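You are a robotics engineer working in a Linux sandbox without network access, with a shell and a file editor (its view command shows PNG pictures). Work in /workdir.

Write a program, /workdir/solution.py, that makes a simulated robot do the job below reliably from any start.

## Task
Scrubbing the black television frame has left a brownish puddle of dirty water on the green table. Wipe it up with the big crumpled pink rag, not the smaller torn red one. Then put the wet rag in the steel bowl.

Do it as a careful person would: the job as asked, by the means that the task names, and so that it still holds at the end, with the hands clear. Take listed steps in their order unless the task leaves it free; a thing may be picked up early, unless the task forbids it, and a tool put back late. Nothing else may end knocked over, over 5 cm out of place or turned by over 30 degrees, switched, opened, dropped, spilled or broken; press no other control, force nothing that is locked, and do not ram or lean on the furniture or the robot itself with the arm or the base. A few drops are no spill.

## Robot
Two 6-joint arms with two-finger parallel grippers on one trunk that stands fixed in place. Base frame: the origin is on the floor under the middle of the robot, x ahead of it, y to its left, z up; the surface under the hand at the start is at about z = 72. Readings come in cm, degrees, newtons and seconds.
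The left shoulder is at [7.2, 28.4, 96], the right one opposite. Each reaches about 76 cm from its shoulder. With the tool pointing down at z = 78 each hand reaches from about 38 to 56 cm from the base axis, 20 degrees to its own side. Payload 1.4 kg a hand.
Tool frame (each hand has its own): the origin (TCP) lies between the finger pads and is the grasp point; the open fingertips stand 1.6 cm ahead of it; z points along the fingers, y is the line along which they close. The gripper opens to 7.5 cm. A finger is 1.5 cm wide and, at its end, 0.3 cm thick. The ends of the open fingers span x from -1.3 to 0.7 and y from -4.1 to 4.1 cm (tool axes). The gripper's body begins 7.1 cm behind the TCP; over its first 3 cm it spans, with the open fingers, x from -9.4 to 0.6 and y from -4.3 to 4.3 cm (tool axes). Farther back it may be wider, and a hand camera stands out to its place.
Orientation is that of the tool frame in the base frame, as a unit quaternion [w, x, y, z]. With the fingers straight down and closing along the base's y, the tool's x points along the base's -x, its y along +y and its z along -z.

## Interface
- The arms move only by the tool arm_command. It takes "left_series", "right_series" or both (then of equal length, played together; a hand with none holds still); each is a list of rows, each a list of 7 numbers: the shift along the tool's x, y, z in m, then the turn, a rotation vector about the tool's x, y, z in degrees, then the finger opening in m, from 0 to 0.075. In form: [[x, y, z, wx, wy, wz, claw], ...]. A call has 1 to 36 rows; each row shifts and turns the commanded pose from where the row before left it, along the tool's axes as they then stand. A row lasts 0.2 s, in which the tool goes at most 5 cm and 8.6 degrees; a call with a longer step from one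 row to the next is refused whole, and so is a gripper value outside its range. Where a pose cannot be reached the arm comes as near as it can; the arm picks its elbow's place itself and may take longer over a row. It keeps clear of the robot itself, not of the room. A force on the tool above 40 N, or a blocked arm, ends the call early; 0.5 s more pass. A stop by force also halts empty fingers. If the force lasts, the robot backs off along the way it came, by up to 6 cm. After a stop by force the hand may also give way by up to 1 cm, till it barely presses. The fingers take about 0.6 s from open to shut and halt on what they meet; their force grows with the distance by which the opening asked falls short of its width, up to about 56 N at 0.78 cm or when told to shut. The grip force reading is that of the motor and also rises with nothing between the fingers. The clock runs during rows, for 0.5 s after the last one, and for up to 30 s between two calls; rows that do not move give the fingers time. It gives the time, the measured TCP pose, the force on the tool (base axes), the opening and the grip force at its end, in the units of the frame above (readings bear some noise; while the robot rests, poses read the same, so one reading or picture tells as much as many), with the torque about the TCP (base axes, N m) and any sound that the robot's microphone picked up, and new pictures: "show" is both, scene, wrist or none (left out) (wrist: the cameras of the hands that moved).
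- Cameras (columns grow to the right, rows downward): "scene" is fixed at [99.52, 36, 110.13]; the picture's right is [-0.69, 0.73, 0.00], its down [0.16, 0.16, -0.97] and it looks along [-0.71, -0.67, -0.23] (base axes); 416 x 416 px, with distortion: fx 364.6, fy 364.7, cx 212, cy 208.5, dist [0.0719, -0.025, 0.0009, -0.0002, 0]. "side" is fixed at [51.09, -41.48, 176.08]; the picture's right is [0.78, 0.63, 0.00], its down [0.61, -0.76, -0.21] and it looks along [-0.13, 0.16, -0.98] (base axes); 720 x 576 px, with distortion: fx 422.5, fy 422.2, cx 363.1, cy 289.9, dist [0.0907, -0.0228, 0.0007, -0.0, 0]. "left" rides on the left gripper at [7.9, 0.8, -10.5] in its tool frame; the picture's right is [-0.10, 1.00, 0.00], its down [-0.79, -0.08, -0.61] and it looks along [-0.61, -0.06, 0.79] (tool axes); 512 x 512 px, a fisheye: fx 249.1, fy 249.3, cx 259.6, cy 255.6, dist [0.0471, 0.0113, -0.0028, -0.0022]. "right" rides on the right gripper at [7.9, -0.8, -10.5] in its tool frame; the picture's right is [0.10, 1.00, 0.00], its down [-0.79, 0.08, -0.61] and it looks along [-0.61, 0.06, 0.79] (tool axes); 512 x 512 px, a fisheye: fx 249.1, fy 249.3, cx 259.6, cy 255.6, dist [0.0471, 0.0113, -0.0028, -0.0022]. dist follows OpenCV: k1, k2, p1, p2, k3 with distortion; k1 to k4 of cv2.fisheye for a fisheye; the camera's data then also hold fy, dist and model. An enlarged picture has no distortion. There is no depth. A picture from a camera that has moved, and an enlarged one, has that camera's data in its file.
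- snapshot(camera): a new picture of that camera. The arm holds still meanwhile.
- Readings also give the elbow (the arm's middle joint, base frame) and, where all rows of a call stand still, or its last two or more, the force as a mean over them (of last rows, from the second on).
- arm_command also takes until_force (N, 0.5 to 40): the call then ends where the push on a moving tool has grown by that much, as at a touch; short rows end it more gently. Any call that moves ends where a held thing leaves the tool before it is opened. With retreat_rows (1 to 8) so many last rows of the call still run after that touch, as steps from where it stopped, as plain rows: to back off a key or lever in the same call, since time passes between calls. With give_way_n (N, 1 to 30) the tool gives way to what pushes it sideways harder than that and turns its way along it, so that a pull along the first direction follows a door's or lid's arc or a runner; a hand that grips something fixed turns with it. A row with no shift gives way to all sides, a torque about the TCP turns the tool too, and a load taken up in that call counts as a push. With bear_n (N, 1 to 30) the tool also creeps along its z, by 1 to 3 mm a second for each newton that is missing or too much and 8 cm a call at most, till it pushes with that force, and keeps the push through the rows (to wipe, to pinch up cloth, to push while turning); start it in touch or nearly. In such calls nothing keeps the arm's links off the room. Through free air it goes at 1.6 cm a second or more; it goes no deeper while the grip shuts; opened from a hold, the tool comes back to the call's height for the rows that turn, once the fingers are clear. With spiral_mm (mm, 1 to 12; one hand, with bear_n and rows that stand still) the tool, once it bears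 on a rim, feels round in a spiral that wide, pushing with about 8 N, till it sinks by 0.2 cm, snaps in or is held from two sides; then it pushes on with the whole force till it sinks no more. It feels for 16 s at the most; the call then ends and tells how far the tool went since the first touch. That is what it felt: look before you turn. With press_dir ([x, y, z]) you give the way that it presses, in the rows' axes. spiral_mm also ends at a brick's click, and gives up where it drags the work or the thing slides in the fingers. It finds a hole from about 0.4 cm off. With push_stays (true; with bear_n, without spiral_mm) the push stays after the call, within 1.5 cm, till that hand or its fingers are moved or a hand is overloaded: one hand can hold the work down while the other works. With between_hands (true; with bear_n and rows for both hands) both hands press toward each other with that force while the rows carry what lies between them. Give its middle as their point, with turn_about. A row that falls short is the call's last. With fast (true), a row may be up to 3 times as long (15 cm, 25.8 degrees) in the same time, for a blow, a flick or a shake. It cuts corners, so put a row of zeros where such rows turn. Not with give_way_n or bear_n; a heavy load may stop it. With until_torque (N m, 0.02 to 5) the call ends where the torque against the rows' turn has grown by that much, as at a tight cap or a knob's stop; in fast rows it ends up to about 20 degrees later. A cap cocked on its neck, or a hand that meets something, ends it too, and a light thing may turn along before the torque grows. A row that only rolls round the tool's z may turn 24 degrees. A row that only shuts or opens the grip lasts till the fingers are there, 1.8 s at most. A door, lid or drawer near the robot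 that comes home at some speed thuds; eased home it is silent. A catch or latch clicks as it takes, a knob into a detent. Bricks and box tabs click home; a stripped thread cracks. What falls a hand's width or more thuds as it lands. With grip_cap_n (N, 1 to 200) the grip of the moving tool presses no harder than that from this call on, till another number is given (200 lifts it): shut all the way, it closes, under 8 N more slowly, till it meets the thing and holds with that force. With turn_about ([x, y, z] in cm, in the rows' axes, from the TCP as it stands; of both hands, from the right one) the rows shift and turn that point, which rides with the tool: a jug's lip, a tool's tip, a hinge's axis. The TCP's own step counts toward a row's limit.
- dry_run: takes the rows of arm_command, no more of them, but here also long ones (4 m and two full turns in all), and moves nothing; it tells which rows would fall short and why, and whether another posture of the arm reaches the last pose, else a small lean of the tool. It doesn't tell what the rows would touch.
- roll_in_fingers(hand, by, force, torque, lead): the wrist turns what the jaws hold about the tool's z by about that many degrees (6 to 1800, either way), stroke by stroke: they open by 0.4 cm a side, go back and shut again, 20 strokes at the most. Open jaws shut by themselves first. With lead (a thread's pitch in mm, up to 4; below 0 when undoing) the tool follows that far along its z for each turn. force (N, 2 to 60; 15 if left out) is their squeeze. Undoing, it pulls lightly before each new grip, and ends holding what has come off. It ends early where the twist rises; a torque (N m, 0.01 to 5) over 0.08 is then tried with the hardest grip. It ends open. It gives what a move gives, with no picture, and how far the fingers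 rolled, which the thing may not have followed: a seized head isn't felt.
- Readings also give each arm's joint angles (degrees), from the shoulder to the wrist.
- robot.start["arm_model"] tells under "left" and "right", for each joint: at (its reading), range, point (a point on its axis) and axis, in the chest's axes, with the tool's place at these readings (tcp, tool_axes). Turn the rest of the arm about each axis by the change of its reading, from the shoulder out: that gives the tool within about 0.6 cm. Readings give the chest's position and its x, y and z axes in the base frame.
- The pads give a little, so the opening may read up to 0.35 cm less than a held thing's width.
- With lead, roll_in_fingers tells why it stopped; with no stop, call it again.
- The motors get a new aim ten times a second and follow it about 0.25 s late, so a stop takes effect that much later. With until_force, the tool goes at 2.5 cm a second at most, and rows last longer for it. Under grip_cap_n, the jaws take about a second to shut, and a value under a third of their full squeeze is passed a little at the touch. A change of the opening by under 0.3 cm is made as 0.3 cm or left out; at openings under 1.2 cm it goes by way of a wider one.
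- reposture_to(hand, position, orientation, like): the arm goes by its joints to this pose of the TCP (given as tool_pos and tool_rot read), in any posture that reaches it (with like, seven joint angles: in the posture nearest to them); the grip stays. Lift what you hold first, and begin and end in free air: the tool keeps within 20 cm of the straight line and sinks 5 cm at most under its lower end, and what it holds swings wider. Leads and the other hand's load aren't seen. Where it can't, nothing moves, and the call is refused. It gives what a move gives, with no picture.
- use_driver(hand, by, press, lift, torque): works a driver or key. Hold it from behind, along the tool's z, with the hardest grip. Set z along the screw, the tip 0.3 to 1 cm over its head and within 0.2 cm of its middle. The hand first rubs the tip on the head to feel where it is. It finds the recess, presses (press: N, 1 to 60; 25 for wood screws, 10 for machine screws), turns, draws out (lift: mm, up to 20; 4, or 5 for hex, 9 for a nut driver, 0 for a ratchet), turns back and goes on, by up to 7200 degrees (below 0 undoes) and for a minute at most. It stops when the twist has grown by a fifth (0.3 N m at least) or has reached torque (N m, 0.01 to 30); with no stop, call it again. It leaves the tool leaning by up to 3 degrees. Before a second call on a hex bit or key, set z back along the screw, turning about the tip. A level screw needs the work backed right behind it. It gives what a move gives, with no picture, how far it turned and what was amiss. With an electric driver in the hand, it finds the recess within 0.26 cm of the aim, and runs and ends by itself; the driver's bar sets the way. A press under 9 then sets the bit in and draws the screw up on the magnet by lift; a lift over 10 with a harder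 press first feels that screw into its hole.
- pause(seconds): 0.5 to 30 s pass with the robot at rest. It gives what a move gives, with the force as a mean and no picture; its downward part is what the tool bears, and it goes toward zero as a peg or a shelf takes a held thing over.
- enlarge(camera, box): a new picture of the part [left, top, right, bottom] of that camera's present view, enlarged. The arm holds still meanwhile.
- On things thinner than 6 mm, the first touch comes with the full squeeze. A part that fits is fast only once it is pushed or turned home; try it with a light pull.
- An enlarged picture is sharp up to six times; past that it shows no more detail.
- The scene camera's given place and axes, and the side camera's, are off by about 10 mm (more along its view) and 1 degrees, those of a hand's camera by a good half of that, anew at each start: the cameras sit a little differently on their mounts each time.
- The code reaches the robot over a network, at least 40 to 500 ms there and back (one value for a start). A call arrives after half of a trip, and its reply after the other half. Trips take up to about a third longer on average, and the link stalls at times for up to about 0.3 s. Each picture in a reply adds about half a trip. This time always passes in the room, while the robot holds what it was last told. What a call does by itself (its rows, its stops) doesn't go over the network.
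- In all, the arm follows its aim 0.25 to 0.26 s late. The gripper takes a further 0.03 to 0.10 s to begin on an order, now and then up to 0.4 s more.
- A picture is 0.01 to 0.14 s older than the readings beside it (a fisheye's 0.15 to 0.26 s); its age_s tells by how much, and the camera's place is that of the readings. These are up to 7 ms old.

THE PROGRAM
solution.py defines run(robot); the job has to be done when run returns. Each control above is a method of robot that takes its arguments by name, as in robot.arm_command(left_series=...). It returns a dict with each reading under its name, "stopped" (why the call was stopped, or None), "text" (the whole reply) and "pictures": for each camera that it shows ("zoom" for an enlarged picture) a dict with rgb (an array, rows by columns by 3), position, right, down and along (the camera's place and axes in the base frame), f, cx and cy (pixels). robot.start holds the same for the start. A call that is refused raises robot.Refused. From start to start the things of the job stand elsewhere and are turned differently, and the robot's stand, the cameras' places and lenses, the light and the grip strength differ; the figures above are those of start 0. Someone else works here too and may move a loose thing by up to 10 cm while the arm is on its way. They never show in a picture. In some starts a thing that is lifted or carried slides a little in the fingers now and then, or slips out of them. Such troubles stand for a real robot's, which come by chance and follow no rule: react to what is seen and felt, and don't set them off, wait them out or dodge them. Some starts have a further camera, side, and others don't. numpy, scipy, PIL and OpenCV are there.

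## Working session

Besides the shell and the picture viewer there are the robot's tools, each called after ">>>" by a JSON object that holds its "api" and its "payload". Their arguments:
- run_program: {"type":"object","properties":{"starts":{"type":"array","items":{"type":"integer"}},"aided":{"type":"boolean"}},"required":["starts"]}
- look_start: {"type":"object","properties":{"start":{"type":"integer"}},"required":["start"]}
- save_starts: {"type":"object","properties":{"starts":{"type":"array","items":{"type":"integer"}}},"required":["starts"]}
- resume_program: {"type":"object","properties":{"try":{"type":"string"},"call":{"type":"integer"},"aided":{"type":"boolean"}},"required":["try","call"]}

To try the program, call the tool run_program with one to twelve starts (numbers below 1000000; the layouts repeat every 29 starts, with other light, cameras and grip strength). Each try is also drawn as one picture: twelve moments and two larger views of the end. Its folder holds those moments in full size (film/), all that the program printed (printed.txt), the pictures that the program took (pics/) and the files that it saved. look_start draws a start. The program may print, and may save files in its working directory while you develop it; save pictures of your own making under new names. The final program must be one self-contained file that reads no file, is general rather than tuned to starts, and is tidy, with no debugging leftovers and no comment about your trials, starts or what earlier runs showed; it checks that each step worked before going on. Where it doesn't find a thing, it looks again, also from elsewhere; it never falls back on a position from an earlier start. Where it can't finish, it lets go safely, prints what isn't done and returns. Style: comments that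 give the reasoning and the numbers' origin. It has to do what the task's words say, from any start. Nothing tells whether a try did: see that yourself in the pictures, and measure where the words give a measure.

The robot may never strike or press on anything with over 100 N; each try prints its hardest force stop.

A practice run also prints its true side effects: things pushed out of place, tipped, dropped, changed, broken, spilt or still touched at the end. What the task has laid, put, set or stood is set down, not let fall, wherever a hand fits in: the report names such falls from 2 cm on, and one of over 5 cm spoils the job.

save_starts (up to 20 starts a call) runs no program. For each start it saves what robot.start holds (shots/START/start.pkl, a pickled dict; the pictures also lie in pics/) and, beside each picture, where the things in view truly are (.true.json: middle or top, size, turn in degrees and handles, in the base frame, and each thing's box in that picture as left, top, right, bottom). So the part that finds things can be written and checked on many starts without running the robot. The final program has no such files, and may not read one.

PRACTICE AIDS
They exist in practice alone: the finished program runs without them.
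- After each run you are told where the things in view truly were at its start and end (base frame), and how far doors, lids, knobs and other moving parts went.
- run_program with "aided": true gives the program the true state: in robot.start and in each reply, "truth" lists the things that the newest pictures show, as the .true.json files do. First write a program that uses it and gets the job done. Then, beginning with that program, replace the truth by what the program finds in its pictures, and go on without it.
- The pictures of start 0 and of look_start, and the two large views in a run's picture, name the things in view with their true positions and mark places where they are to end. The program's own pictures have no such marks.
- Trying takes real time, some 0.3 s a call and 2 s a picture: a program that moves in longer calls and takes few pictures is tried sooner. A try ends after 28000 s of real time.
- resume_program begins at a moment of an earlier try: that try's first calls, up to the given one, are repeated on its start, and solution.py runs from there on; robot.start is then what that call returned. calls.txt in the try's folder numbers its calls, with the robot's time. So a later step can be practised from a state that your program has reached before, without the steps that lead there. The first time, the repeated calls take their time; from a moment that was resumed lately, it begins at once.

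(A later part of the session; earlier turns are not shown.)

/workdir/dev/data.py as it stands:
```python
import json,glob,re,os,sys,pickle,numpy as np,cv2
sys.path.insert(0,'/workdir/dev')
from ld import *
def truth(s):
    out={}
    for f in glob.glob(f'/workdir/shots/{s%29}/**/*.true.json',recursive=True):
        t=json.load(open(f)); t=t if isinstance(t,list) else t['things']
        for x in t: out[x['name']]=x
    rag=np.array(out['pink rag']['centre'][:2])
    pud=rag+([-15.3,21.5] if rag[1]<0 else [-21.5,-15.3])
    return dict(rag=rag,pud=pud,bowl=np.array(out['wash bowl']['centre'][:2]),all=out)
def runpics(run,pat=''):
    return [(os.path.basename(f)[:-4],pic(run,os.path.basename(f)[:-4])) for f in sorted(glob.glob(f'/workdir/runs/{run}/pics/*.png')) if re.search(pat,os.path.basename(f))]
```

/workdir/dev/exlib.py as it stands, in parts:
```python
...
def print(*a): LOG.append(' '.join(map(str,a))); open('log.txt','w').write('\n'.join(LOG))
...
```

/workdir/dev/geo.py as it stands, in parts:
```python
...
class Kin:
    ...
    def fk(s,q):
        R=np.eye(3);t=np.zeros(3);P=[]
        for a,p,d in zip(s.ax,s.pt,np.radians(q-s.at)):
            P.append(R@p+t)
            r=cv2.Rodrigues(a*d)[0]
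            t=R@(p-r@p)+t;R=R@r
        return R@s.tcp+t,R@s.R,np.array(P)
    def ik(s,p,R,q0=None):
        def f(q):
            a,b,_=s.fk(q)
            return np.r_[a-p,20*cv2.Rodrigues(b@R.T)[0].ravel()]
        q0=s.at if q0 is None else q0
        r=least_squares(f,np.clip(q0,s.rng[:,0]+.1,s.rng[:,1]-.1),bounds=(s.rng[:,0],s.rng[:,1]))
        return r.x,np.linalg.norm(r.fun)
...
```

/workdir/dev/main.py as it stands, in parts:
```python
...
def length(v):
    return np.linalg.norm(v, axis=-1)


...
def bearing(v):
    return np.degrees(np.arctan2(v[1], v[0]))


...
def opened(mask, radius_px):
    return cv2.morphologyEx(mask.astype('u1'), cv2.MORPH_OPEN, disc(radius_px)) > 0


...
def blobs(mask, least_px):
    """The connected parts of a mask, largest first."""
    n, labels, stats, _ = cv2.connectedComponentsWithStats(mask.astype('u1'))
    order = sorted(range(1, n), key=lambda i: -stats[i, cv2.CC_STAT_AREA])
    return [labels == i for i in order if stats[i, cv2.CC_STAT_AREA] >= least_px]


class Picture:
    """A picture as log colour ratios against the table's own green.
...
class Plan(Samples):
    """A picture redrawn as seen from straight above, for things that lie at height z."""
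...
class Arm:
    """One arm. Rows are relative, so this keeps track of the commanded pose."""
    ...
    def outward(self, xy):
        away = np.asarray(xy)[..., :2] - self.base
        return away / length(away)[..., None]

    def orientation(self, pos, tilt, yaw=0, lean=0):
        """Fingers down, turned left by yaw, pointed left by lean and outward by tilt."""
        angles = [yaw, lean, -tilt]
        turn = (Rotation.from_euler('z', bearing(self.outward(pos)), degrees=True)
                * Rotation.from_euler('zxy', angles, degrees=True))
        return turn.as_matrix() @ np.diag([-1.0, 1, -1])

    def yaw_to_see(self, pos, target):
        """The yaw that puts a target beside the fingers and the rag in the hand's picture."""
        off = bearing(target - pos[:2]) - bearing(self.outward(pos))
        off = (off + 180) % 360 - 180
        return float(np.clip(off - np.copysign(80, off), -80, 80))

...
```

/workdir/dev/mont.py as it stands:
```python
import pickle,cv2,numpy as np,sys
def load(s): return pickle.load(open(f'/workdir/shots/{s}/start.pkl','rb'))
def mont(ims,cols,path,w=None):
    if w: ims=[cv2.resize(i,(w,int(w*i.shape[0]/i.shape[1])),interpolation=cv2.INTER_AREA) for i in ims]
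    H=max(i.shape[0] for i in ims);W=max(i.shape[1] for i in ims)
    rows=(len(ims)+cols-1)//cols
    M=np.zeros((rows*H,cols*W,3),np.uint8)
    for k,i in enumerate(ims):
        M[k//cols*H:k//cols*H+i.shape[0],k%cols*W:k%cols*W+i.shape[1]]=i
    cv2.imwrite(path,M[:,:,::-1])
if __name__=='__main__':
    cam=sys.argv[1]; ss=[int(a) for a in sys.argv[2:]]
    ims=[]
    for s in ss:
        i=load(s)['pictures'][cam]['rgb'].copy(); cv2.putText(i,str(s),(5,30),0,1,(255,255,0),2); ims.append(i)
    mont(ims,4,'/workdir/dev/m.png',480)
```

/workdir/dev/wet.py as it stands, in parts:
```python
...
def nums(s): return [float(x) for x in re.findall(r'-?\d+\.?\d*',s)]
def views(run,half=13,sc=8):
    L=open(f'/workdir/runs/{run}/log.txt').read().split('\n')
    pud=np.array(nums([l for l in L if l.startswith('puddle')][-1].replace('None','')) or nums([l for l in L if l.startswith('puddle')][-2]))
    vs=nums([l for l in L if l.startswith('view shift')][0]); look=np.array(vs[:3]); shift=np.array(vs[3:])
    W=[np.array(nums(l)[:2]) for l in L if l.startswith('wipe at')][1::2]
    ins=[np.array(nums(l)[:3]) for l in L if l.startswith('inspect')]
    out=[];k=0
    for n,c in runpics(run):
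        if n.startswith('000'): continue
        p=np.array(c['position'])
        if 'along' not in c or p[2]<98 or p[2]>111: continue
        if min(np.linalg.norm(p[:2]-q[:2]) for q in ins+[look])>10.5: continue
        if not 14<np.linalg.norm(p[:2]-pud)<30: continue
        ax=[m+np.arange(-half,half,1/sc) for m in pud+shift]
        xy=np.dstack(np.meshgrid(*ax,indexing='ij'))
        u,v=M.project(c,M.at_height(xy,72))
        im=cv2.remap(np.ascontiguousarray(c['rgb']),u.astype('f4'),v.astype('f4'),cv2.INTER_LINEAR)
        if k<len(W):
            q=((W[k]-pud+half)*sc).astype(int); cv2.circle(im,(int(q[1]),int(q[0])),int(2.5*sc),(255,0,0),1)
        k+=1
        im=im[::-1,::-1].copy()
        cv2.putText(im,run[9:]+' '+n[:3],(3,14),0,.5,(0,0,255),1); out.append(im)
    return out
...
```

View /workdir/dev/m.png

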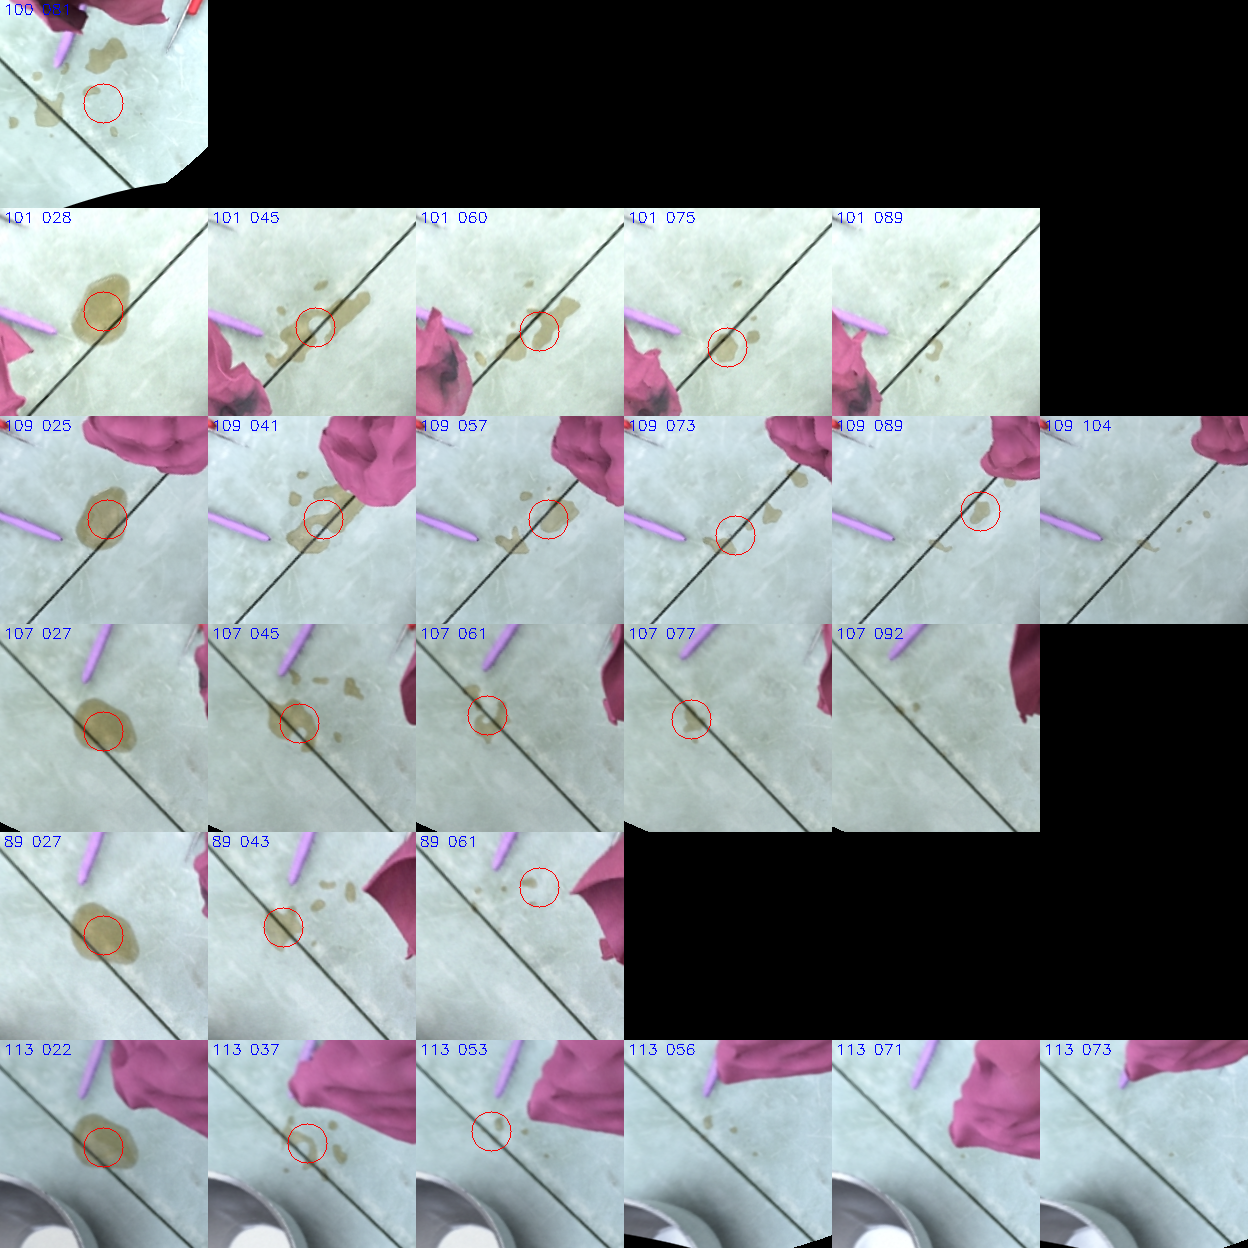

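```bash
cd /workdir && python3 - <<'E'
import re
s=open('dev/wet.py').read()
s=s.replace("if not 14<np.linalg.norm(p[:2]-pud)<30: continue","if min(np.linalg.norm(p[:2]-q[:2]) for q in W)<12.5 : continue")
s=s.replace("if min(np.linalg.norm(p[:2]-q[:2]) for q in ins+[look])>10.5: continue","if min(np.linalg.norm(p[:2]-q[:2]) for q in ins+[look])>12.5: continue")
s=s.replace("def views(run,half=13,sc=8)","def views(run,half=13,sc=7)")
open('dev/wet.py','w').write(s)
E
python3 dev/wet.py 009_start100 009_start102 009_start98 009_start104 009_start116 009_start117 009_start119; sed -n 20,75p runs/009_start100/log.txt | cut -c1-170
```

```text
(1274, 1638, 3)
water 44.25 clutter 66 6.73
  r t 16.0 cmd [ 54.36 -42.71  87.  ] tilt 36.0 off [-0.22  0.27 -0.53] F [4.0, 0.4, 0.7] w 1.95 0.1
posture 38 0 0
pinch at [ 66.93 -47.44] middle [ 78.05 -49.09] area 441.75 spare 19.05 inset 1.8
  r t 18.3 cmd [ 66.93 -47.44  81.  ] tilt 38.0 off [0.2  0.23 0.59] F [-16.6, 5.7, 0.3] w 1.95 0.0
posture 38 0 0
pinch at [ 67.93 -44.06] middle [ 80.54 -48.45] area 553.5 spare 15.84 inset 1.8
  r t 19.9 cmd [ 67.93 -44.06  79.  ] tilt 38.0 off [ 0.15 -0.21  0.65] F [-11.7, 2.4, 0.5] w 1.95 0.0
  r t 21.9 cmd [ 67.93 -44.06  71.6 ] tilt 38.0 off [ 1.81 -0.52  4.15] F [-6.2, 2.3, 7.2] w 7.5 0.1
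  r t 23.0 cmd [ 67.93 -44.06  73.1 ] tilt 38.0 off [ 1.82 -0.45  2.74] F [-11.5, 2.2, 4.2] w 7.5 0.1
  r t 29.0 cmd [ 67.93 -44.06  73.1 ] tilt 38.0 off [ 1.64 -0.15  2.59] F [-7.2, 2.0, 3.5] w 0.36 11.9
  r t 30.7 cmd [ 66.95 -43.84  84.  ] tilt 38.0 off [-0.55  0.25 -1.83] F [9.1, -1.3, -2.7] w 0.34 10.2
  r t 32.4 cmd [ 63.54 -43.07  95.  ] tilt 38.0 off [-0.12  0.29 -1.2 ] F [-0.8, 0.6, -3.2] w 0.34 9.3
holding 0.97
  r t 34.4 cmd [ 54.57 -40.1   95.  ] tilt 17.0 off [-0.15 -0.03 -0.48] F [-9.4, 1.1, -2.9] w 0.34 10.3
holding 1.0
view shift [ 54.57 -40.1   95.  ] [ 3.02 -1.08]
  r t 37.7 cmd [ 59.23 -22.71  95.  ] tilt 22.0 off [-0.15 -0.38  0.52] F [-8.4, -1.6, -3.0] w 0.34 9.9
holding 0.94
   rim 0.42 [38.49 -7.8 ] 11.61
bowl [38.49 -7.8 ] shift 1.56
posture 10 56.49 0
wipe at [ 59.23 -22.71] extra 0
  r t 39.6 cmd [ 59.23 -22.71  86.  ] tilt 10.0 off [ 0.29 -0.29  2.07] F [-1.2, -0.2, 0.7] w 0.34 9.7 right hand out of reach, approached as far as the arm can: row 4 (r
   rim 0.33 [39.29 -8.77] 11.84
bowl [39.29 -8.77] shift 1.26
posture 10 57.26 0
wipe at [ 59.23 -22.71] extra 0
  r t 41.0 cmd [ 59.23 -22.71  83.  ] tilt 10.0 off [-0.06 -0.28  0.74] F [2.8, 0.9, -0.9] w 0.34 10.1
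  r t 43.5 cmd [ 59.23 -22.71  72.4 ] tilt 10.0 off [0.74 0.02 2.56] F [-9.7, -1.7, 4.2] w 0.34 9.7
  r t 44.6 cmd [ 59.23 -22.71  73.02] tilt 10.0 off [0.71 0.07 2.15] F [5.4, 1.5, 1.2] w 0.34 10.0
  r t 45.9 cmd [ 61.73 -22.71  73.02] tilt 10.0 off [-0.31 -0.02  2.21] F [-3.2, -1.0, 3.6] w 0.34 9.6 right hand out of reach, approached as far as the arm can: row 3 (r
  r t 48.2 cmd [ 61.73 -22.71  73.02] tilt 10.0 off [ 0.71 -3.21  2.18] F [-3.3, 0.3, 2.2] w 0.34 9.4 right hand out of reach, approached as far as the arm can: row 8 (ro
  r t 49.9 cmd [ 61.73 -22.71  84.  ] tilt 18.0 off [ 0.03 -3.62  0.26] F [13.8, 1.5, -0.4] w 0.34 9.2
  r t 51.6 cmd [ 61.73 -22.71  95.  ] tilt 27.0 off [-0.39 -3.85 -0.07] F [9.1, 1.7, 1.6] w 0.34 9.7
  r t 54.4 cmd [ 54.57 -40.1   95.  ] tilt 17.0 off [ 0.03 -3.91  1.15] F [-12.0, 3.5, -4.5] w 0.34 9.9
holding 1.0
inspect [ 54.57 -40.1   95.  ] area 43.17 judged 1.0
  r t 57.7 cmd [ 60.23 -19.71  95.  ] tilt 24.0 off [-0.38 -4.31  1.56] F [-12.2, -2.5, -3.6] w 0.34 9.9
holding 0.94
   rim 0.44 [38.34 -7.98] 11.65
bowl [38.34 -7.98] shift 1.24
posture 12 61.08 0
wipe at [ 60.23 -19.71] extra 0
  r t 59.8 cmd [ 60.23 -19.71  86.  ] tilt 12.0 off [ 0.38 -4.24  1.64] F [-11.0, -3.0, -1.7] w 0.34 9.7
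   rim 0.32 [39.22 -9.16] 11.79
bowl [39.22 -9.16] shift 1.48
posture 12 62.6 0
wipe at [ 60.23 -19.71] extra 0
  r t 61.3 cmd [ 60.23 -19.71  83.  ] tilt 12.0 off [ 0.18 -4.19  0.93] F [3.1, 0.8, 0.1] w 0.34 10.1
  r t 63.8 cmd [ 60.23 -19.71  72.4 ] tilt 12.0 off [ 1.31 -3.93  2.86] F [-5.8, -1.4, 3.7] w 0.34 9.9
  r t 64.7 cmd [ 60.23 -19.71  73.13] tilt 12.0 off [ 1.29 -4.02  2.21] F [9.1, 1.5, -0.5] w 0.34 9.5
  r t 72.7 cmd [ 62.73 -19.71  73.13] tilt 12.0 off [-2.28 -2.81  1.94] F [11.9, 1.8, -0.7] w 0.34 10.0
  r t 76.4 cmd [ 62.73 -19.71  73.13] tilt 12.0 off [ 0.52 -4.72  2.14] F [-5.4, -1.1, 3.6] w 0.34 10.8
  r t 78.1 cmd [ 62.73 -19.71  84.  ] tilt 21.0 off [-0.01 -4.21 -0.13] F [6.8, 0.6, -2.5] w 0.34 9.6
  r t 79.9 cmd [ 62.73 -19.71  95.  ] tilt 29.0 off [-0.3  -4.16 -0.1 ] F [0.4, -0.6, -2.5] w 0.34 9.6
```

View /workdir/dev/m.png

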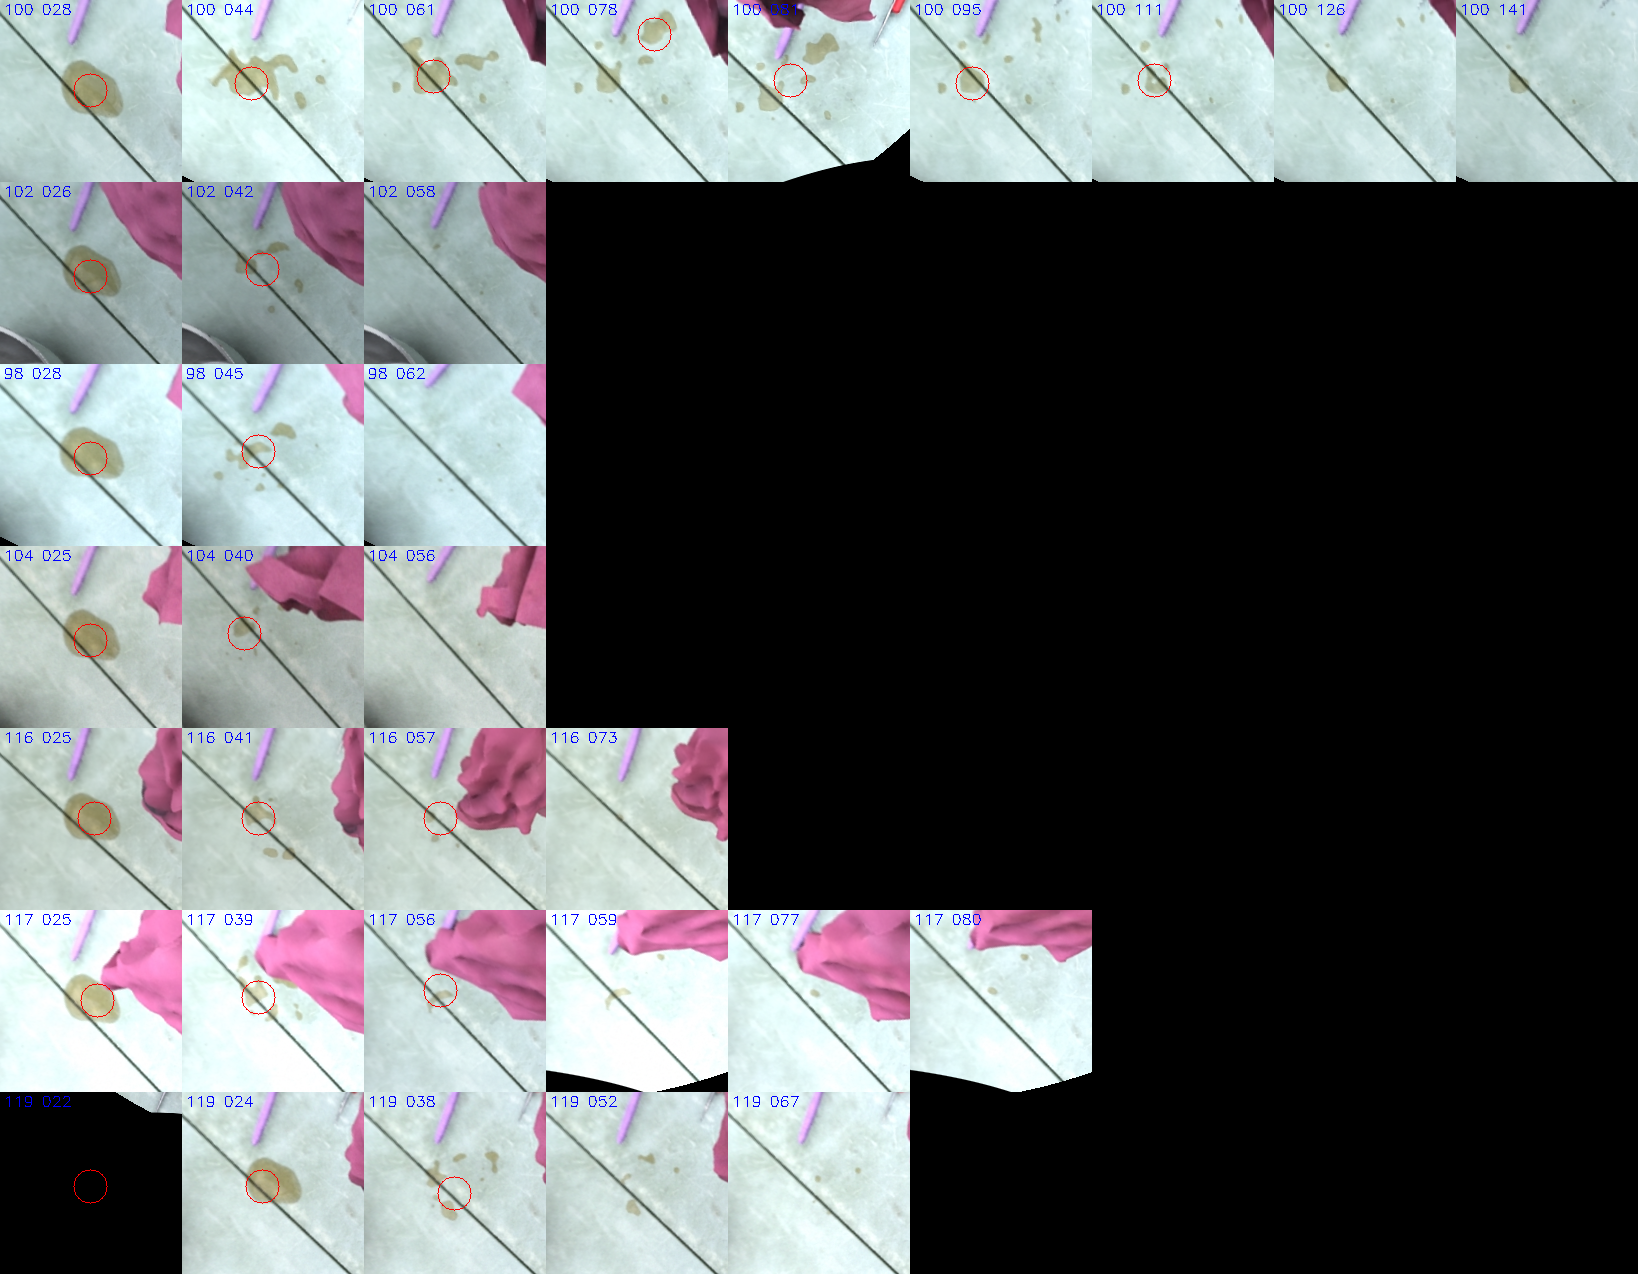

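```bash
cd /workdir && grep -H -E "reach|STOP|SEARCH|stop|sound|slip|left the" runs/009_start*/log.txt | sed 's/runs.009_start//; s/.log.txt//' | cut -c1-420
```

```text
100:  r t 39.6 cmd [ 59.23 -22.71  86.  ] tilt 10.0 off [ 0.29 -0.29  2.07] F [-1.2, -0.2, 0.7] w 0.34 9.7 right hand out of reach, approached as far as the arm can: row 4 (row 4: the arm can't take that pose from this posture; short by 1.1 cm and 2.0 degrees)
100:  r t 45.9 cmd [ 61.73 -22.71  73.02] tilt 10.0 off [-0.31 -0.02  2.21] F [-3.2, -1.0, 3.6] w 0.34 9.6 right hand out of reach, approached as far as the arm can: row 3 (row 3: the arm can't take that pose from this posture; short by 0.4 cm and 0.0 degrees)
100:  r t 48.2 cmd [ 61.73 -22.71  73.02] tilt 10.0 off [ 0.71 -3.21  2.18] F [-3.3, 0.3, 2.2] w 0.34 9.4 right hand out of reach, approached as far as the arm can: row 8 (row 8: the arm can't take that pose from this posture; short by 0.5 cm and 0.0 degrees)
116:  r t 87.1 cmd [ 42.72 -56.37  95.  ] tilt 7.0 off [0.45 3.33 0.24] F [3.7, -1.7, 1.8] w 0.21 56.4 stopped in row 9 (right hand): the force on the tool passed its limit at 40 N (the readings are from after the stop); the commanded pose is now the measured one
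116:STOP stopped in row 9 (right hand): the force on the tool passed its limit at 40 N (the readings are from after the stop); the commanded pose is now the measured one
89:  r t 106.0 cmd [ 65.75 -26.73  74.24] tilt 18.0 off [-0.52  0.36  1.33] F [-4.3, -0.2, 2.7] w 0.56 6.8 right hand out of reach, approached as far as the arm can: row 3 (row 3: the arm is stretched; short by 0.6 cm and 0.0 degrees)
89:  r t 108.4 cmd [ 65.75 -26.73  74.24] tilt 18.0 off [ 0.13 -3.    1.31] F [-3.2, 1.9, 2.1] w 0.56 6.8 right hand out of reach, approached as far as the arm can: row 8 (row 8: the arm is stretched; short by 0.7 cm and 0.0 degrees)
```

```bash
cd /workdir && for f in runs/009_start*/log.txt; do echo $f $(grep -E "^  [rl] t" $f | tail -1 | cut -c1-90); done; cat dev/geo.py | head -60
```

```text
runs/009_start100/log.txt r t 246.0 cmd [ 33.01 -29.99 97. ] tilt 28.0 off [ 0.03 -4.36 -0.02] F [2.6, 0.0, 2.1]
runs/009_start101/log.txt l t 187.7 cmd [33. 30.01 97. ] tilt 28.0 off [0.03 0.02 0.47] F [4.8, -1.8, 3.2] w 5.
runs/009_start102/log.txt r t 101.7 cmd [ 33. -30. 97.] tilt 28.0 off [-0.11 -0.06 -0.04] F [4.8, 0.9, 1.1] w 5.0
runs/009_start104/log.txt r t 96.6 cmd [ 32.99 -29.99 97. ] tilt 28.0 off [-0.17 -0.08 0.2 ] F [4.6, 2.0, 3.5]
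runs/009_start107/log.txt r t 177.4 cmd [ 33. -30. 97.] tilt 28.0 off [0.02 0. 0.38] F [2.9, 2.4, 2.1] w 5.02 0
runs/009_start109/log.txt l t 198.0 cmd [33.01 30. 97. ] tilt 28.0 off [-0.12 0.05 0.48] F [3.5, -1.1, 3.5] w
runs/009_start113/log.txt r t 135.3 cmd [ 33.03 -30.01 97. ] tilt 28.0 off [-0.07 -0.04 0.05] F [4.4, 0.5, 2.0]
runs/009_start116/log.txt r t 136.5 cmd [ 33.01 -30.01 97. ] tilt 28.0 off [-0.12 0.09 -0.24] F [4.8, 1.2, 2.9]
runs/009_start117/log.txt r t 139.7 cmd [ 32.98 -29.98 97. ] tilt 28.0 off [0.19 0.21 0.24] F [1.5, 1.9, 1.7] w
runs/009_start119/log.txt r t 115.8 cmd [ 33.01 -30.01 97. ] tilt 28.0 off [0.23 0.1 0.22] F [0.7, 2.0, -0.3] w
runs/009_start89/log.txt r t 136.4 cmd [ 33.01 -29.99 97. ] tilt 28.0 off [-0.32 -3.9 0.1 ] F [3.9, -1.4, 2.5
runs/009_start98/log.txt r t 108.7 cmd [ 33.03 -29.99 97. ] tilt 28.0 off [ 0.25 -0.03 0.23] F [4.4, 1.5, 2.3]
import numpy as np, cv2
from scipy.spatial.transform import Rotation as Rot
from scipy.optimize import least_squares
class Kin:
    def __init__(s,start,hand):
        m=start['arm_model'][hand]
        s.idx=[i for i,a in enumerate(m['axis']) if np.linalg.norm(a)>.5]
        s.at=np.array(m['at'])[s.idx]; s.rng=np.array(m['range'])[s.idx]
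        C=np.array(start['chest axes']).T; c=np.array(start['chest position'])
        s.pt=np.array(m['point'])[s.idx]@C.T+c; s.ax=np.array(m['axis'])[s.idx]@C.T
        s.ax/=np.linalg.norm(s.ax,axis=1)[:,None]
        s.tcp=C@np.array(m['tcp'])+c; s.R=C@np.array(m['tool_axes']).T
    def fk(s,q):
        R=np.eye(3);t=np.zeros(3);P=[]
        for a,p,d in zip(s.ax,s.pt,np.radians(q-s.at)):
            P.append(R@p+t)
            r=cv2.Rodrigues(a*d)[0]
            t=R@(p-r@p)+t;R=R@r
        return R@s.tcp+t,R@s.R,np.array(P)
    def ik(s,p,R,q0=None):
        def f(q):
            a,b,_=s.fk(q)
            return np.r_[a-p,20*cv2.Rodrigues(b@R.T)[0].ravel()]
        q0=s.at if q0 is None else q0
        r=least_squares(f,np.clip(q0,s.rng[:,0]+.1,s.rng[:,1]-.1),bounds=(s.rng[:,0],s.rng[:,1]))
        return r.x,np.linalg.norm(r.fun)
def orient(head,tilt=0,roll=0):
    D=np.diag([-1.,1,-1])
    return Rot.from_euler('z',head,degrees=True).as_matrix()@Rot.from_euler('y',-tilt,degrees=True).as_matrix()@D@Rot.from_euler('z',roll,degrees=True).as_matrix()
def project(c,P):
    d=np.asarray(P,float)-c['position']
    x,y,z=d@c['right'],d@c['down'],d@c['along']
    k=c.get('dist')
    if c.get('model')=='fisheye':
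        r=np.hypot(x,y)+1e-9;t=np.arctan2(r,z)
        s=t*(1+k[0]*t**2+k[1]*t**4+k[2]*t**6+k[3]*t**8)/r
        u,v=x*s,y*s;ok=t<1.25
    else:
        ok=z>1;z=np.maximum(z,1e-3);u,v=x/z,y/z
        if k is not None:
            r2=u*u+v*v;ok&=r2<1.6;g=1+k[0]*r2+k[1]*r2**2+k[4]*r2**3
            u,v=u*g+2*k[2]*u*v+k[3]*(r2+2*u*u),v*g+k[2]*(r2+2*v*v)+2*k[3]*u*v
    return np.where(ok,c['cx']+c['f']*u,-1e3),np.where(ok,c['cy']+c.get('fy',c['f'])*v,-1e3)
def top(c,x0,x1,y0,y1,z=72,s=8):
    X,Y=np.meshgrid(np.arange(x1,x0,-1/s),np.arange(y1,y0,-1/s),indexing='ij')
    u,v=project(c,np.dstack([X,Y,np.full_like(X,z)]))
    return cv2.remap(c['rgb'],u.astype('f4'),v.astype('f4'),cv2.INTER_LINEAR)
```

```bash
cd /workdir && cat > dev/brush.py <<'E'
import sys,re,importlib.util,glob
sys.path.insert(0,'/workdir/dev')
from wet import *
def brush(run):
    L=open(f'/workdir/runs/{run}/log.txt').read().split('\n')
    pud=np.array(nums([l for l in L if l.startswith('puddle') and 'None' not in l][-1]))
    res=[]
    for n,c in runpics(run):
        if n.startswith('000') or 'along' not in c: continue
        p=np.array(c['position'])
        if p[2]<98 or p[2]>111: continue
        P=M.Plan(M.Picture(c),pud,22,72.8,4)
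        hue=np.degrees(np.arctan2(P.blue,P.red))
        m=M.opened(P.seen&(hue>48)&(hue<80)&(np.hypot(P.red,P.blue)>.3),1)
        b=M.blobs(m,100)
        if not b: continue
        xy=P.xy[b[0]];d=np.linalg.svd(xy-xy.mean(0),full_matrices=False)[2][0];d=d*np.sign(d@(xy.mean(0)-pud))
        t=(xy-xy.mean(0))@d;tip=xy.mean(0)+d*t.min()
        res.append((n[:3],p,tip,M.bearing(d),np.ptp(t)))
    # same viewpoint groups
    out=[]
    for r in res:
        g=[q for q in res if np.linalg.norm(q[1]-r[1])<2.5]
        if g[0] is r and len(g)>1: out.append(' '.join(f"{q[0]}:{np.linalg.norm(q[2]-r[2]):.1f}cm/{q[3]-r[3]:.0f}d" for q in g))
    print(run,' | '.join(out))
for r in sys.argv[1:]: brush(r)
E
python3 dev/brush.py $(cd runs; ls -d 009_*)
python3 - <<'E'
import sys
sys.path.insert(0,'/workdir/dev')
from wet import *
class R: pass
for s,pos,tilt,yaw,short in ((13,(59.23,-22.71,86),10,56.5,1.1),(13,(61.73,-22.71,73.02),10,57.3,.4),(2,(65.75,-26.73,74.24),18,None,.6)):
    r=R();r.start=load(s);a=M.Arm(r,'right');pos=np.array(pos)
    for y in ([yaw] if yaw else (40,60,70)):
        rot=a.orientation(pos-[2.5*(pos[2]<80),0,0],tilt,y);w=pos+rot@a.wrist
        line=np.array([M.length(w[:2]-a.base),w[2]])-a.shoulder;st=M.length(line)/a.span
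        print(s,y,'stretch',st,a.span,'bend',M.bearing(line)-np.degrees(np.arccos(min(1,st)))-M.bearing([rot[:2,2]@a.outward(w),rot[2,2]]),short)
E
grep -B3 -A3 "^wipe at" runs/009_start89/log.txt | grep posture | tail -2
```

```text
009_start100 047:0.0cm/0d 064:0.1cm/-1d | 061:0.0cm/0d 095:0.8cm/-1d 126:1.4cm/-4d 141:1.8cm/-5d
009_start101 045:0.0cm/0d 075:0.2cm/-1d | 047:0.0cm/0d 063:0.3cm/0d
009_start102 026:0.0cm/0d 042:0.2cm/-1d 058:0.6cm/-4d | 029:0.0cm/0d 045:0.2cm/-0d | 062:0.0cm/0d 064:0.6cm/-0d
009_start104 025:0.0cm/0d 040:5.9cm/-4d 056:2.2cm/-9d | 063:0.0cm/0d 071:0.1cm/-0d
009_start107 027:0.0cm/0d 045:1.7cm/-8d 061:2.5cm/-11d 077:4.4cm/-19d 092:4.3cm/-19d | 029:0.0cm/0d 047:2.0cm/-7d | 063:0.0cm/0d 080:1.6cm/-7d | 098:0.0cm/0d 106:0.3cm/-0d
009_start109 025:0.0cm/0d 057:0.0cm/0d 089:0.0cm/0d 104:0.0cm/0d | 028:0.0cm/0d 044:0.0cm/-0d
009_start113 
009_start116 025:0.0cm/0d 041:0.3cm/-0d 073:0.7cm/-0d
009_start117 
009_start119 024:0.0cm/0d 038:5.2cm/-1d 052:0.5cm/-1d
009_start89 027:0.0cm/0d 043:0.2cm/-2d 061:1.6cm/-6d | 082:0.0cm/0d 084:0.3cm/-0d
009_start98 
13 56.5 stretch 1.0075150044387102 51.62332821468106 bend 95.70712289921946 1.1
13 57.3 stretch 1.0167253712505546 51.62332821468106 bend 81.18713316291465 0.4
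2 40 stretch 1.0405391875769268 51.6296660469749 bend 74.29102279446889 0.6
2 60 stretch 1.0197158411468066 51.6296660469749 bend 73.95919201515223 0.6
2 70 stretch 1.0071981450653102 51.6296660469749 bend 73.75324992682152 0.6
posture 18 65.06 0
posture 18 65.06 0
```

View /workdir/runs/009_start107/film.png

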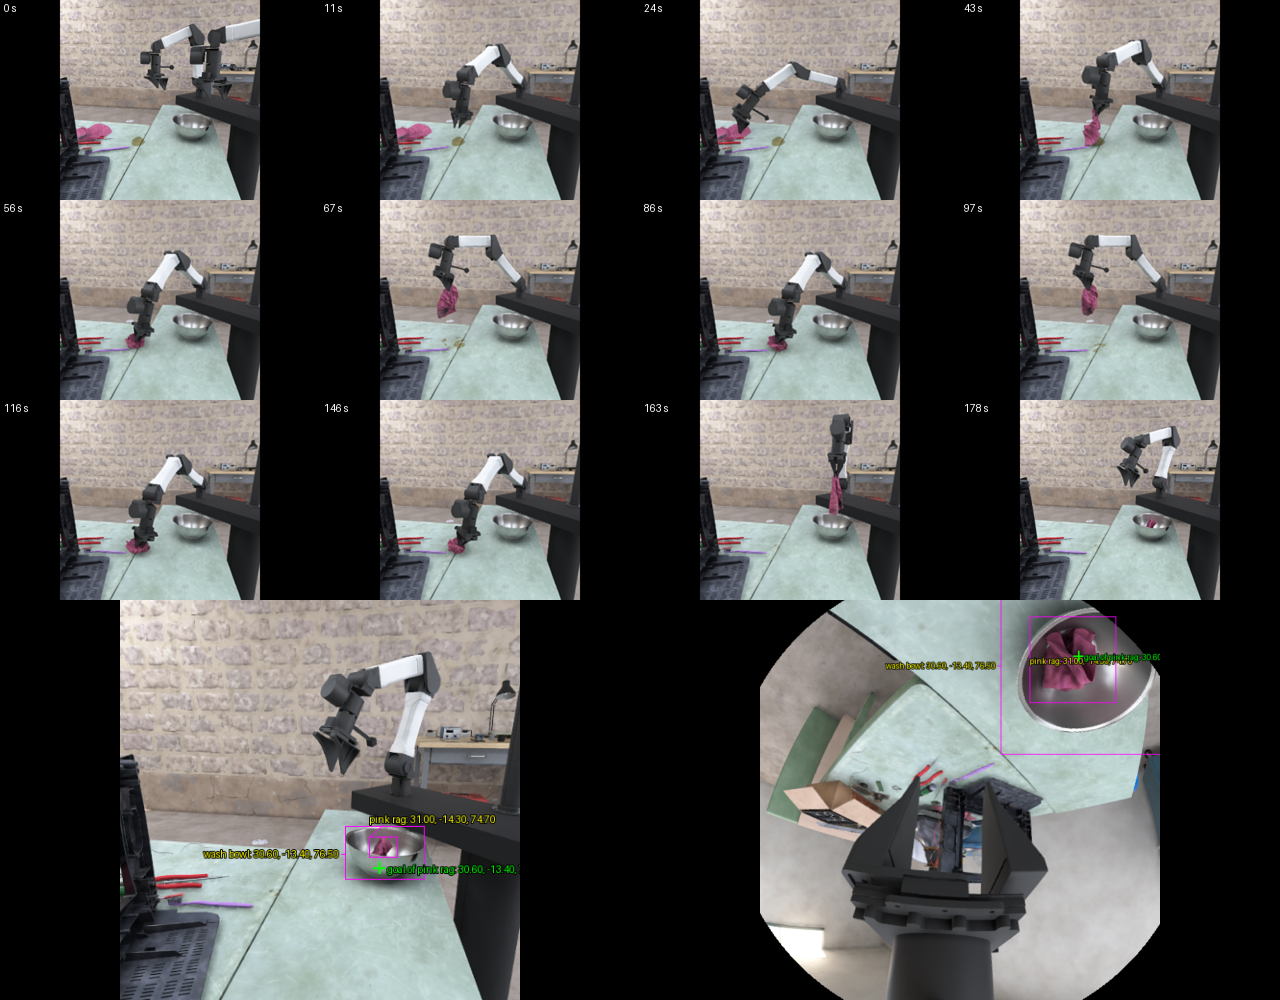

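```bash
cd /workdir && grep -n -B9 -A8 "^STOP" runs/009_start116/log.txt | cut -c1-150; for s in 100 101 109 107 89 113 102 98 104 116 117 119; do echo $s $(grep "^pinch" runs/009_start$s/log.txt | tail -1 | sed 's/area.*inset/inset/') $(grep "^inspect" runs/009_start$s/log.txt | sed 's/.*area//; s/judged.*//' | tr '\n' ' ') w $(grep -A1 -E "^holding" runs/009_start$s/log.txt | grep -o " w [0-9.]* [0-9.]*" | awk '{print $2}' | tr '\n' ' ' | cut -c1-60); done
```

```text
69-bowl [32.37 -8.46] shift 0.05
70-posture 10 40.18 0
71-wipe at [ 42.72 -36.37] extra 0
72-  r t 67.0 cmd [ 42.72 -36.37  83.  ] tilt 10.0 off [ 0.15 -0.05  0.39] F [0.4, 0.6, 2.5] w 0.21 56.5
73-  r t 69.5 cmd [ 42.72 -36.37  72.4 ] tilt 10.0 off [ 0.36 -0.16  1.7 ] F [-3.8, 0.2, 10.6] w 0.21 56.2
74-  r t 77.5 cmd [ 45.22 -36.37  72.4 ] tilt 10.0 off [-1.21  0.72  1.49] F [4.5, -0.3, 3.4] w 0.21 55.9
75-  r t 81.4 cmd [ 45.22 -36.37  72.4 ] tilt 10.0 off [-1.08 -0.91  1.5 ] F [-3.9, -1.8, 8.9] w 0.21 56.4
76-  r t 84.3 cmd [ 45.22 -36.37  95.  ] tilt 10.0 off [-0.17 -0.16 -0.82] F [-0.9, -0.9, -2.4] w 0.21 56.0
77-  r t 87.1 cmd [ 42.72 -56.37  95.  ] tilt 7.0 off [0.45 3.33 0.24] F [3.7, -1.7, 1.8] w 0.21 56.4 stopped in row 9 (right hand): the force on the 
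78:STOP stopped in row 9 (right hand): the force on the tool passed its limit at 40 N (the readings are from after the stop); the commanded pose is no
79-holding 1.0
80-  r t 90.1 cmd [ 42.72 -36.37  95.  ] tilt 10.0 off [ 0.06 -0.32 -0.47] F [5.9, -1.6, 0.7] w 0.21 56.0
81-holding 1.0
82-   rim 0.51 [32.1  -9.89] 9.5
83-   rim 0.56 [32.09 -9.94] 9.52
84-bowl [32.09 -9.94] shift 1.51
85-posture 10 41.75 0
86-wipe at [ 42.72 -36.37] extra 0
100 pinch at [ 67.93 -44.06] middle [ 80.54 -48.45] inset 1.8 43.17 34.67 24.11 12.28 5.66 5.0 4.66 w 0.34
101 pinch at [68.69 40.08] middle [75.79 43.76] inset 2.5 37.66 24.84 9.39 0.27 w 0.34
109 pinch at [66.09 50.3 ] middle [72.01 51.59] inset 4.7 35.28 18.8 10.62 4.25 0.73 w 0.29
107 pinch at [ 67.39 -46.23] middle [ 70.16 -47.16] inset 5.6 29.67 12.7 4.83 0.73 w 0.53
89 pinch at [ 67.45 -45.45] middle [ 74.68 -46.83] inset 4.8 18.38 0.88 0.0 w 0.59
113 pinch at [ 61.67 -50.83] middle [ 61.2 -50.42] inset 6.0 9.75 0.73 0.73 0.0 0.0 w 0.24
102 pinch at [ 67.04 -46.69] middle [ 68.47 -47.39] inset 8.1 10.06 0.0 w 0.2
98 pinch at [ 67.18 -44.58] middle [ 68.27 -44.54] inset 6.8 13.39 0.0 w 0.26
104 pinch at [ 67.48 -45.67] middle [ 72.81 -46.49] inset 4.89 4.72 0.0 w 0.26
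116 pinch at [ 57.1 -61.36] middle [ 57.52 -61.51] inset 7.2 10.5 0.0 w 0.21 0.21
117 pinch at [ 65.26 -46.89] middle [ 65.32 -46.77] inset 6.5 11.28 1.84 4.0 0.0 0.27 w 0.44
119 pinch at [ 58.7 -49.05] middle [ 58.36 -49.44] inset 6.5 10.75 2.92 0.0 w 0.25
```

View /workdir/runs/009_start116/film.png

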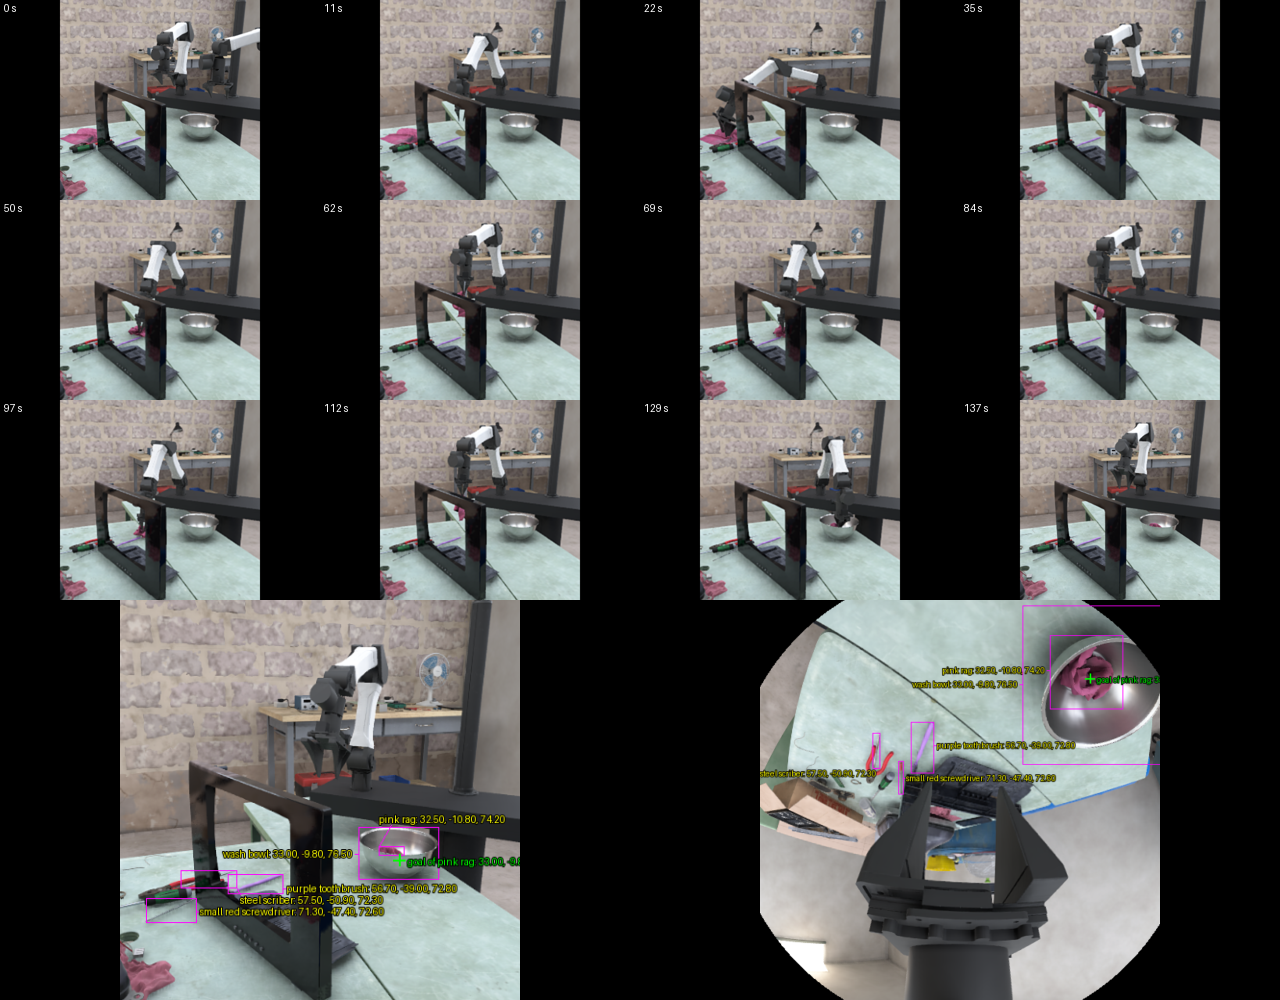

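```bash
cd /workdir && ls runs/009_start116; sed -n 48,54p runs/009_start116/calls.txt | cut -c1-300; grep -h -B2 "passed its limit" runs/008_start4/*.txt runs/008_start12/*.txt | cut -c1-260 | head -12
python3 - <<'E'
import sys
sys.path.insert(0,'/workdir/dev')
from wet import *
from geo import Kin
st=load(0);K=Kin(st,'right');print(K.rng.T, K.at)
class R: pass
r=R();r.start=st;a=M.Arm(r,'right')
pud=np.array([42.72,-38.37])
p0=np.array([45.22,-36.37,95.]);p1=np.array([42.72,-56.37,95.])
R0=a.orientation(np.array([42.72,-36.37,73]),10,40.18);R1=a.orientation(p1,7,a.yaw_to_see(p1,pud));print(a.yaw_to_see(p1,pud))
from scipy.spatial.transform import Slerp,Rotation as Ro
sl=Slerp([0,1],Ro.from_matrix([R0,R1]));q=K.at
for t in np.linspace(0,1,6):
    q,e=K.ik(p0+(p1-p0)*t,sl(t).as_matrix(),q)
    P=K.fk(q);J=np.array([np.r_[np.cross(ax,(P[0]-pt)/100),ax] for ax,pt in zip([ (lambda d:(Ro.from_matrix(K.fk(q+d)[1]@P[1].T).as_rotvec()/np.radians(1)))(np.eye(6)[i]) for i in range(6)],P[2])]).T
    print(np.round(q,1),round(e,2),np.round(np.linalg.svd(J)[1][-1],3))
E
```

```text
calls.txt
film
film.png
log.txt
pics
printed.txt
solution.py
48 92.8 s snapshot
49 93.4 s snapshot
50 94.8 s arm_command
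51 97.2 s arm_command
52 105.3 s arm_command
53 109.2 s arm_command
54 112.0 s arm_command
        purple toothbrush [67.5, -21.0, 72.8] -25.0
go         t=34.1 cmd=[ 51.6 -32.6  95. ] meas=[ 50.32 -19.18  94.5 ] dR=[ 0.7  1.2 -0.4] F=[-0.4, 1.3, -0.1] w=0.22 g=51.5 stop=stopped in row 12 (r
     TEXT ['stops so far: 1, the hardest at 40 N', 'stopped in row 12 (right hand): the force on the tool passed its limit at 40 N (the readings are from after the stop); the commanded pose is now the measured one']
--
        purple toothbrush [56.8, -38.8, 72.8] -23.0
go         t=49.4 cmd=[ 41.  -50.3  88. ] meas=[ 41.84 -30.59  81.03] dR=[-0.6  1.2  0.1] F=[0.0, 1.0, -1.9] w=0.32 g=10.4 stop=stopped in row 5 (ri
     TEXT ['stops so far: 1, the hardest at 40 N', 'stopped in row 5 (right hand): the force on the tool passed its limit at 40 N (the readings are from after the stop); the commanded pose is now the measured one']
--
     TEXT ['stops so far: 1, the hardest at 40 N']
go         t=53.3 cmd=[ 30. -12.  97.] meas=[35.64 -8.37 88.78] dR=[ -1.5  -1.9 -20.4] F=[0.1, 0.4, 0.9] w=0.32 g=9.8 stop=stopped in row 10 (r
     TEXT ['stops so far: 2, the hardest at 40 N', 'stopped in row 10 (right hand): the force on the tool passed its limit at 40 N (the readings are from after the stop); the commanded pose is now the measured one']
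[[-148.  -88.    2.  -88.    2. -118.]
 [ 173.  118.  175.   88.  178.  118.]] [-21.27   1.73 106.8   71.28  89.62 -21.18]
45.67891132832278
[ -5.2  26.5  78.1  65.4  90.8 -35.6] 0.0 0.109
[-11.   27.8  76.2  66.7  90.5 -37.3] 0.0 0.106
[-16.6  30.1  72.7  68.4  90.3 -38.8] 0.0 0.1
[-22.   33.5  67.4  70.9  90.3 -40.1] 0.0 0.092
[-27.1  38.3  59.8  74.4  90.3 -41.1] 0.0 0.08
[-31.8  44.9  48.6  79.6  90.5 -41.8] 0.0 0.061
```

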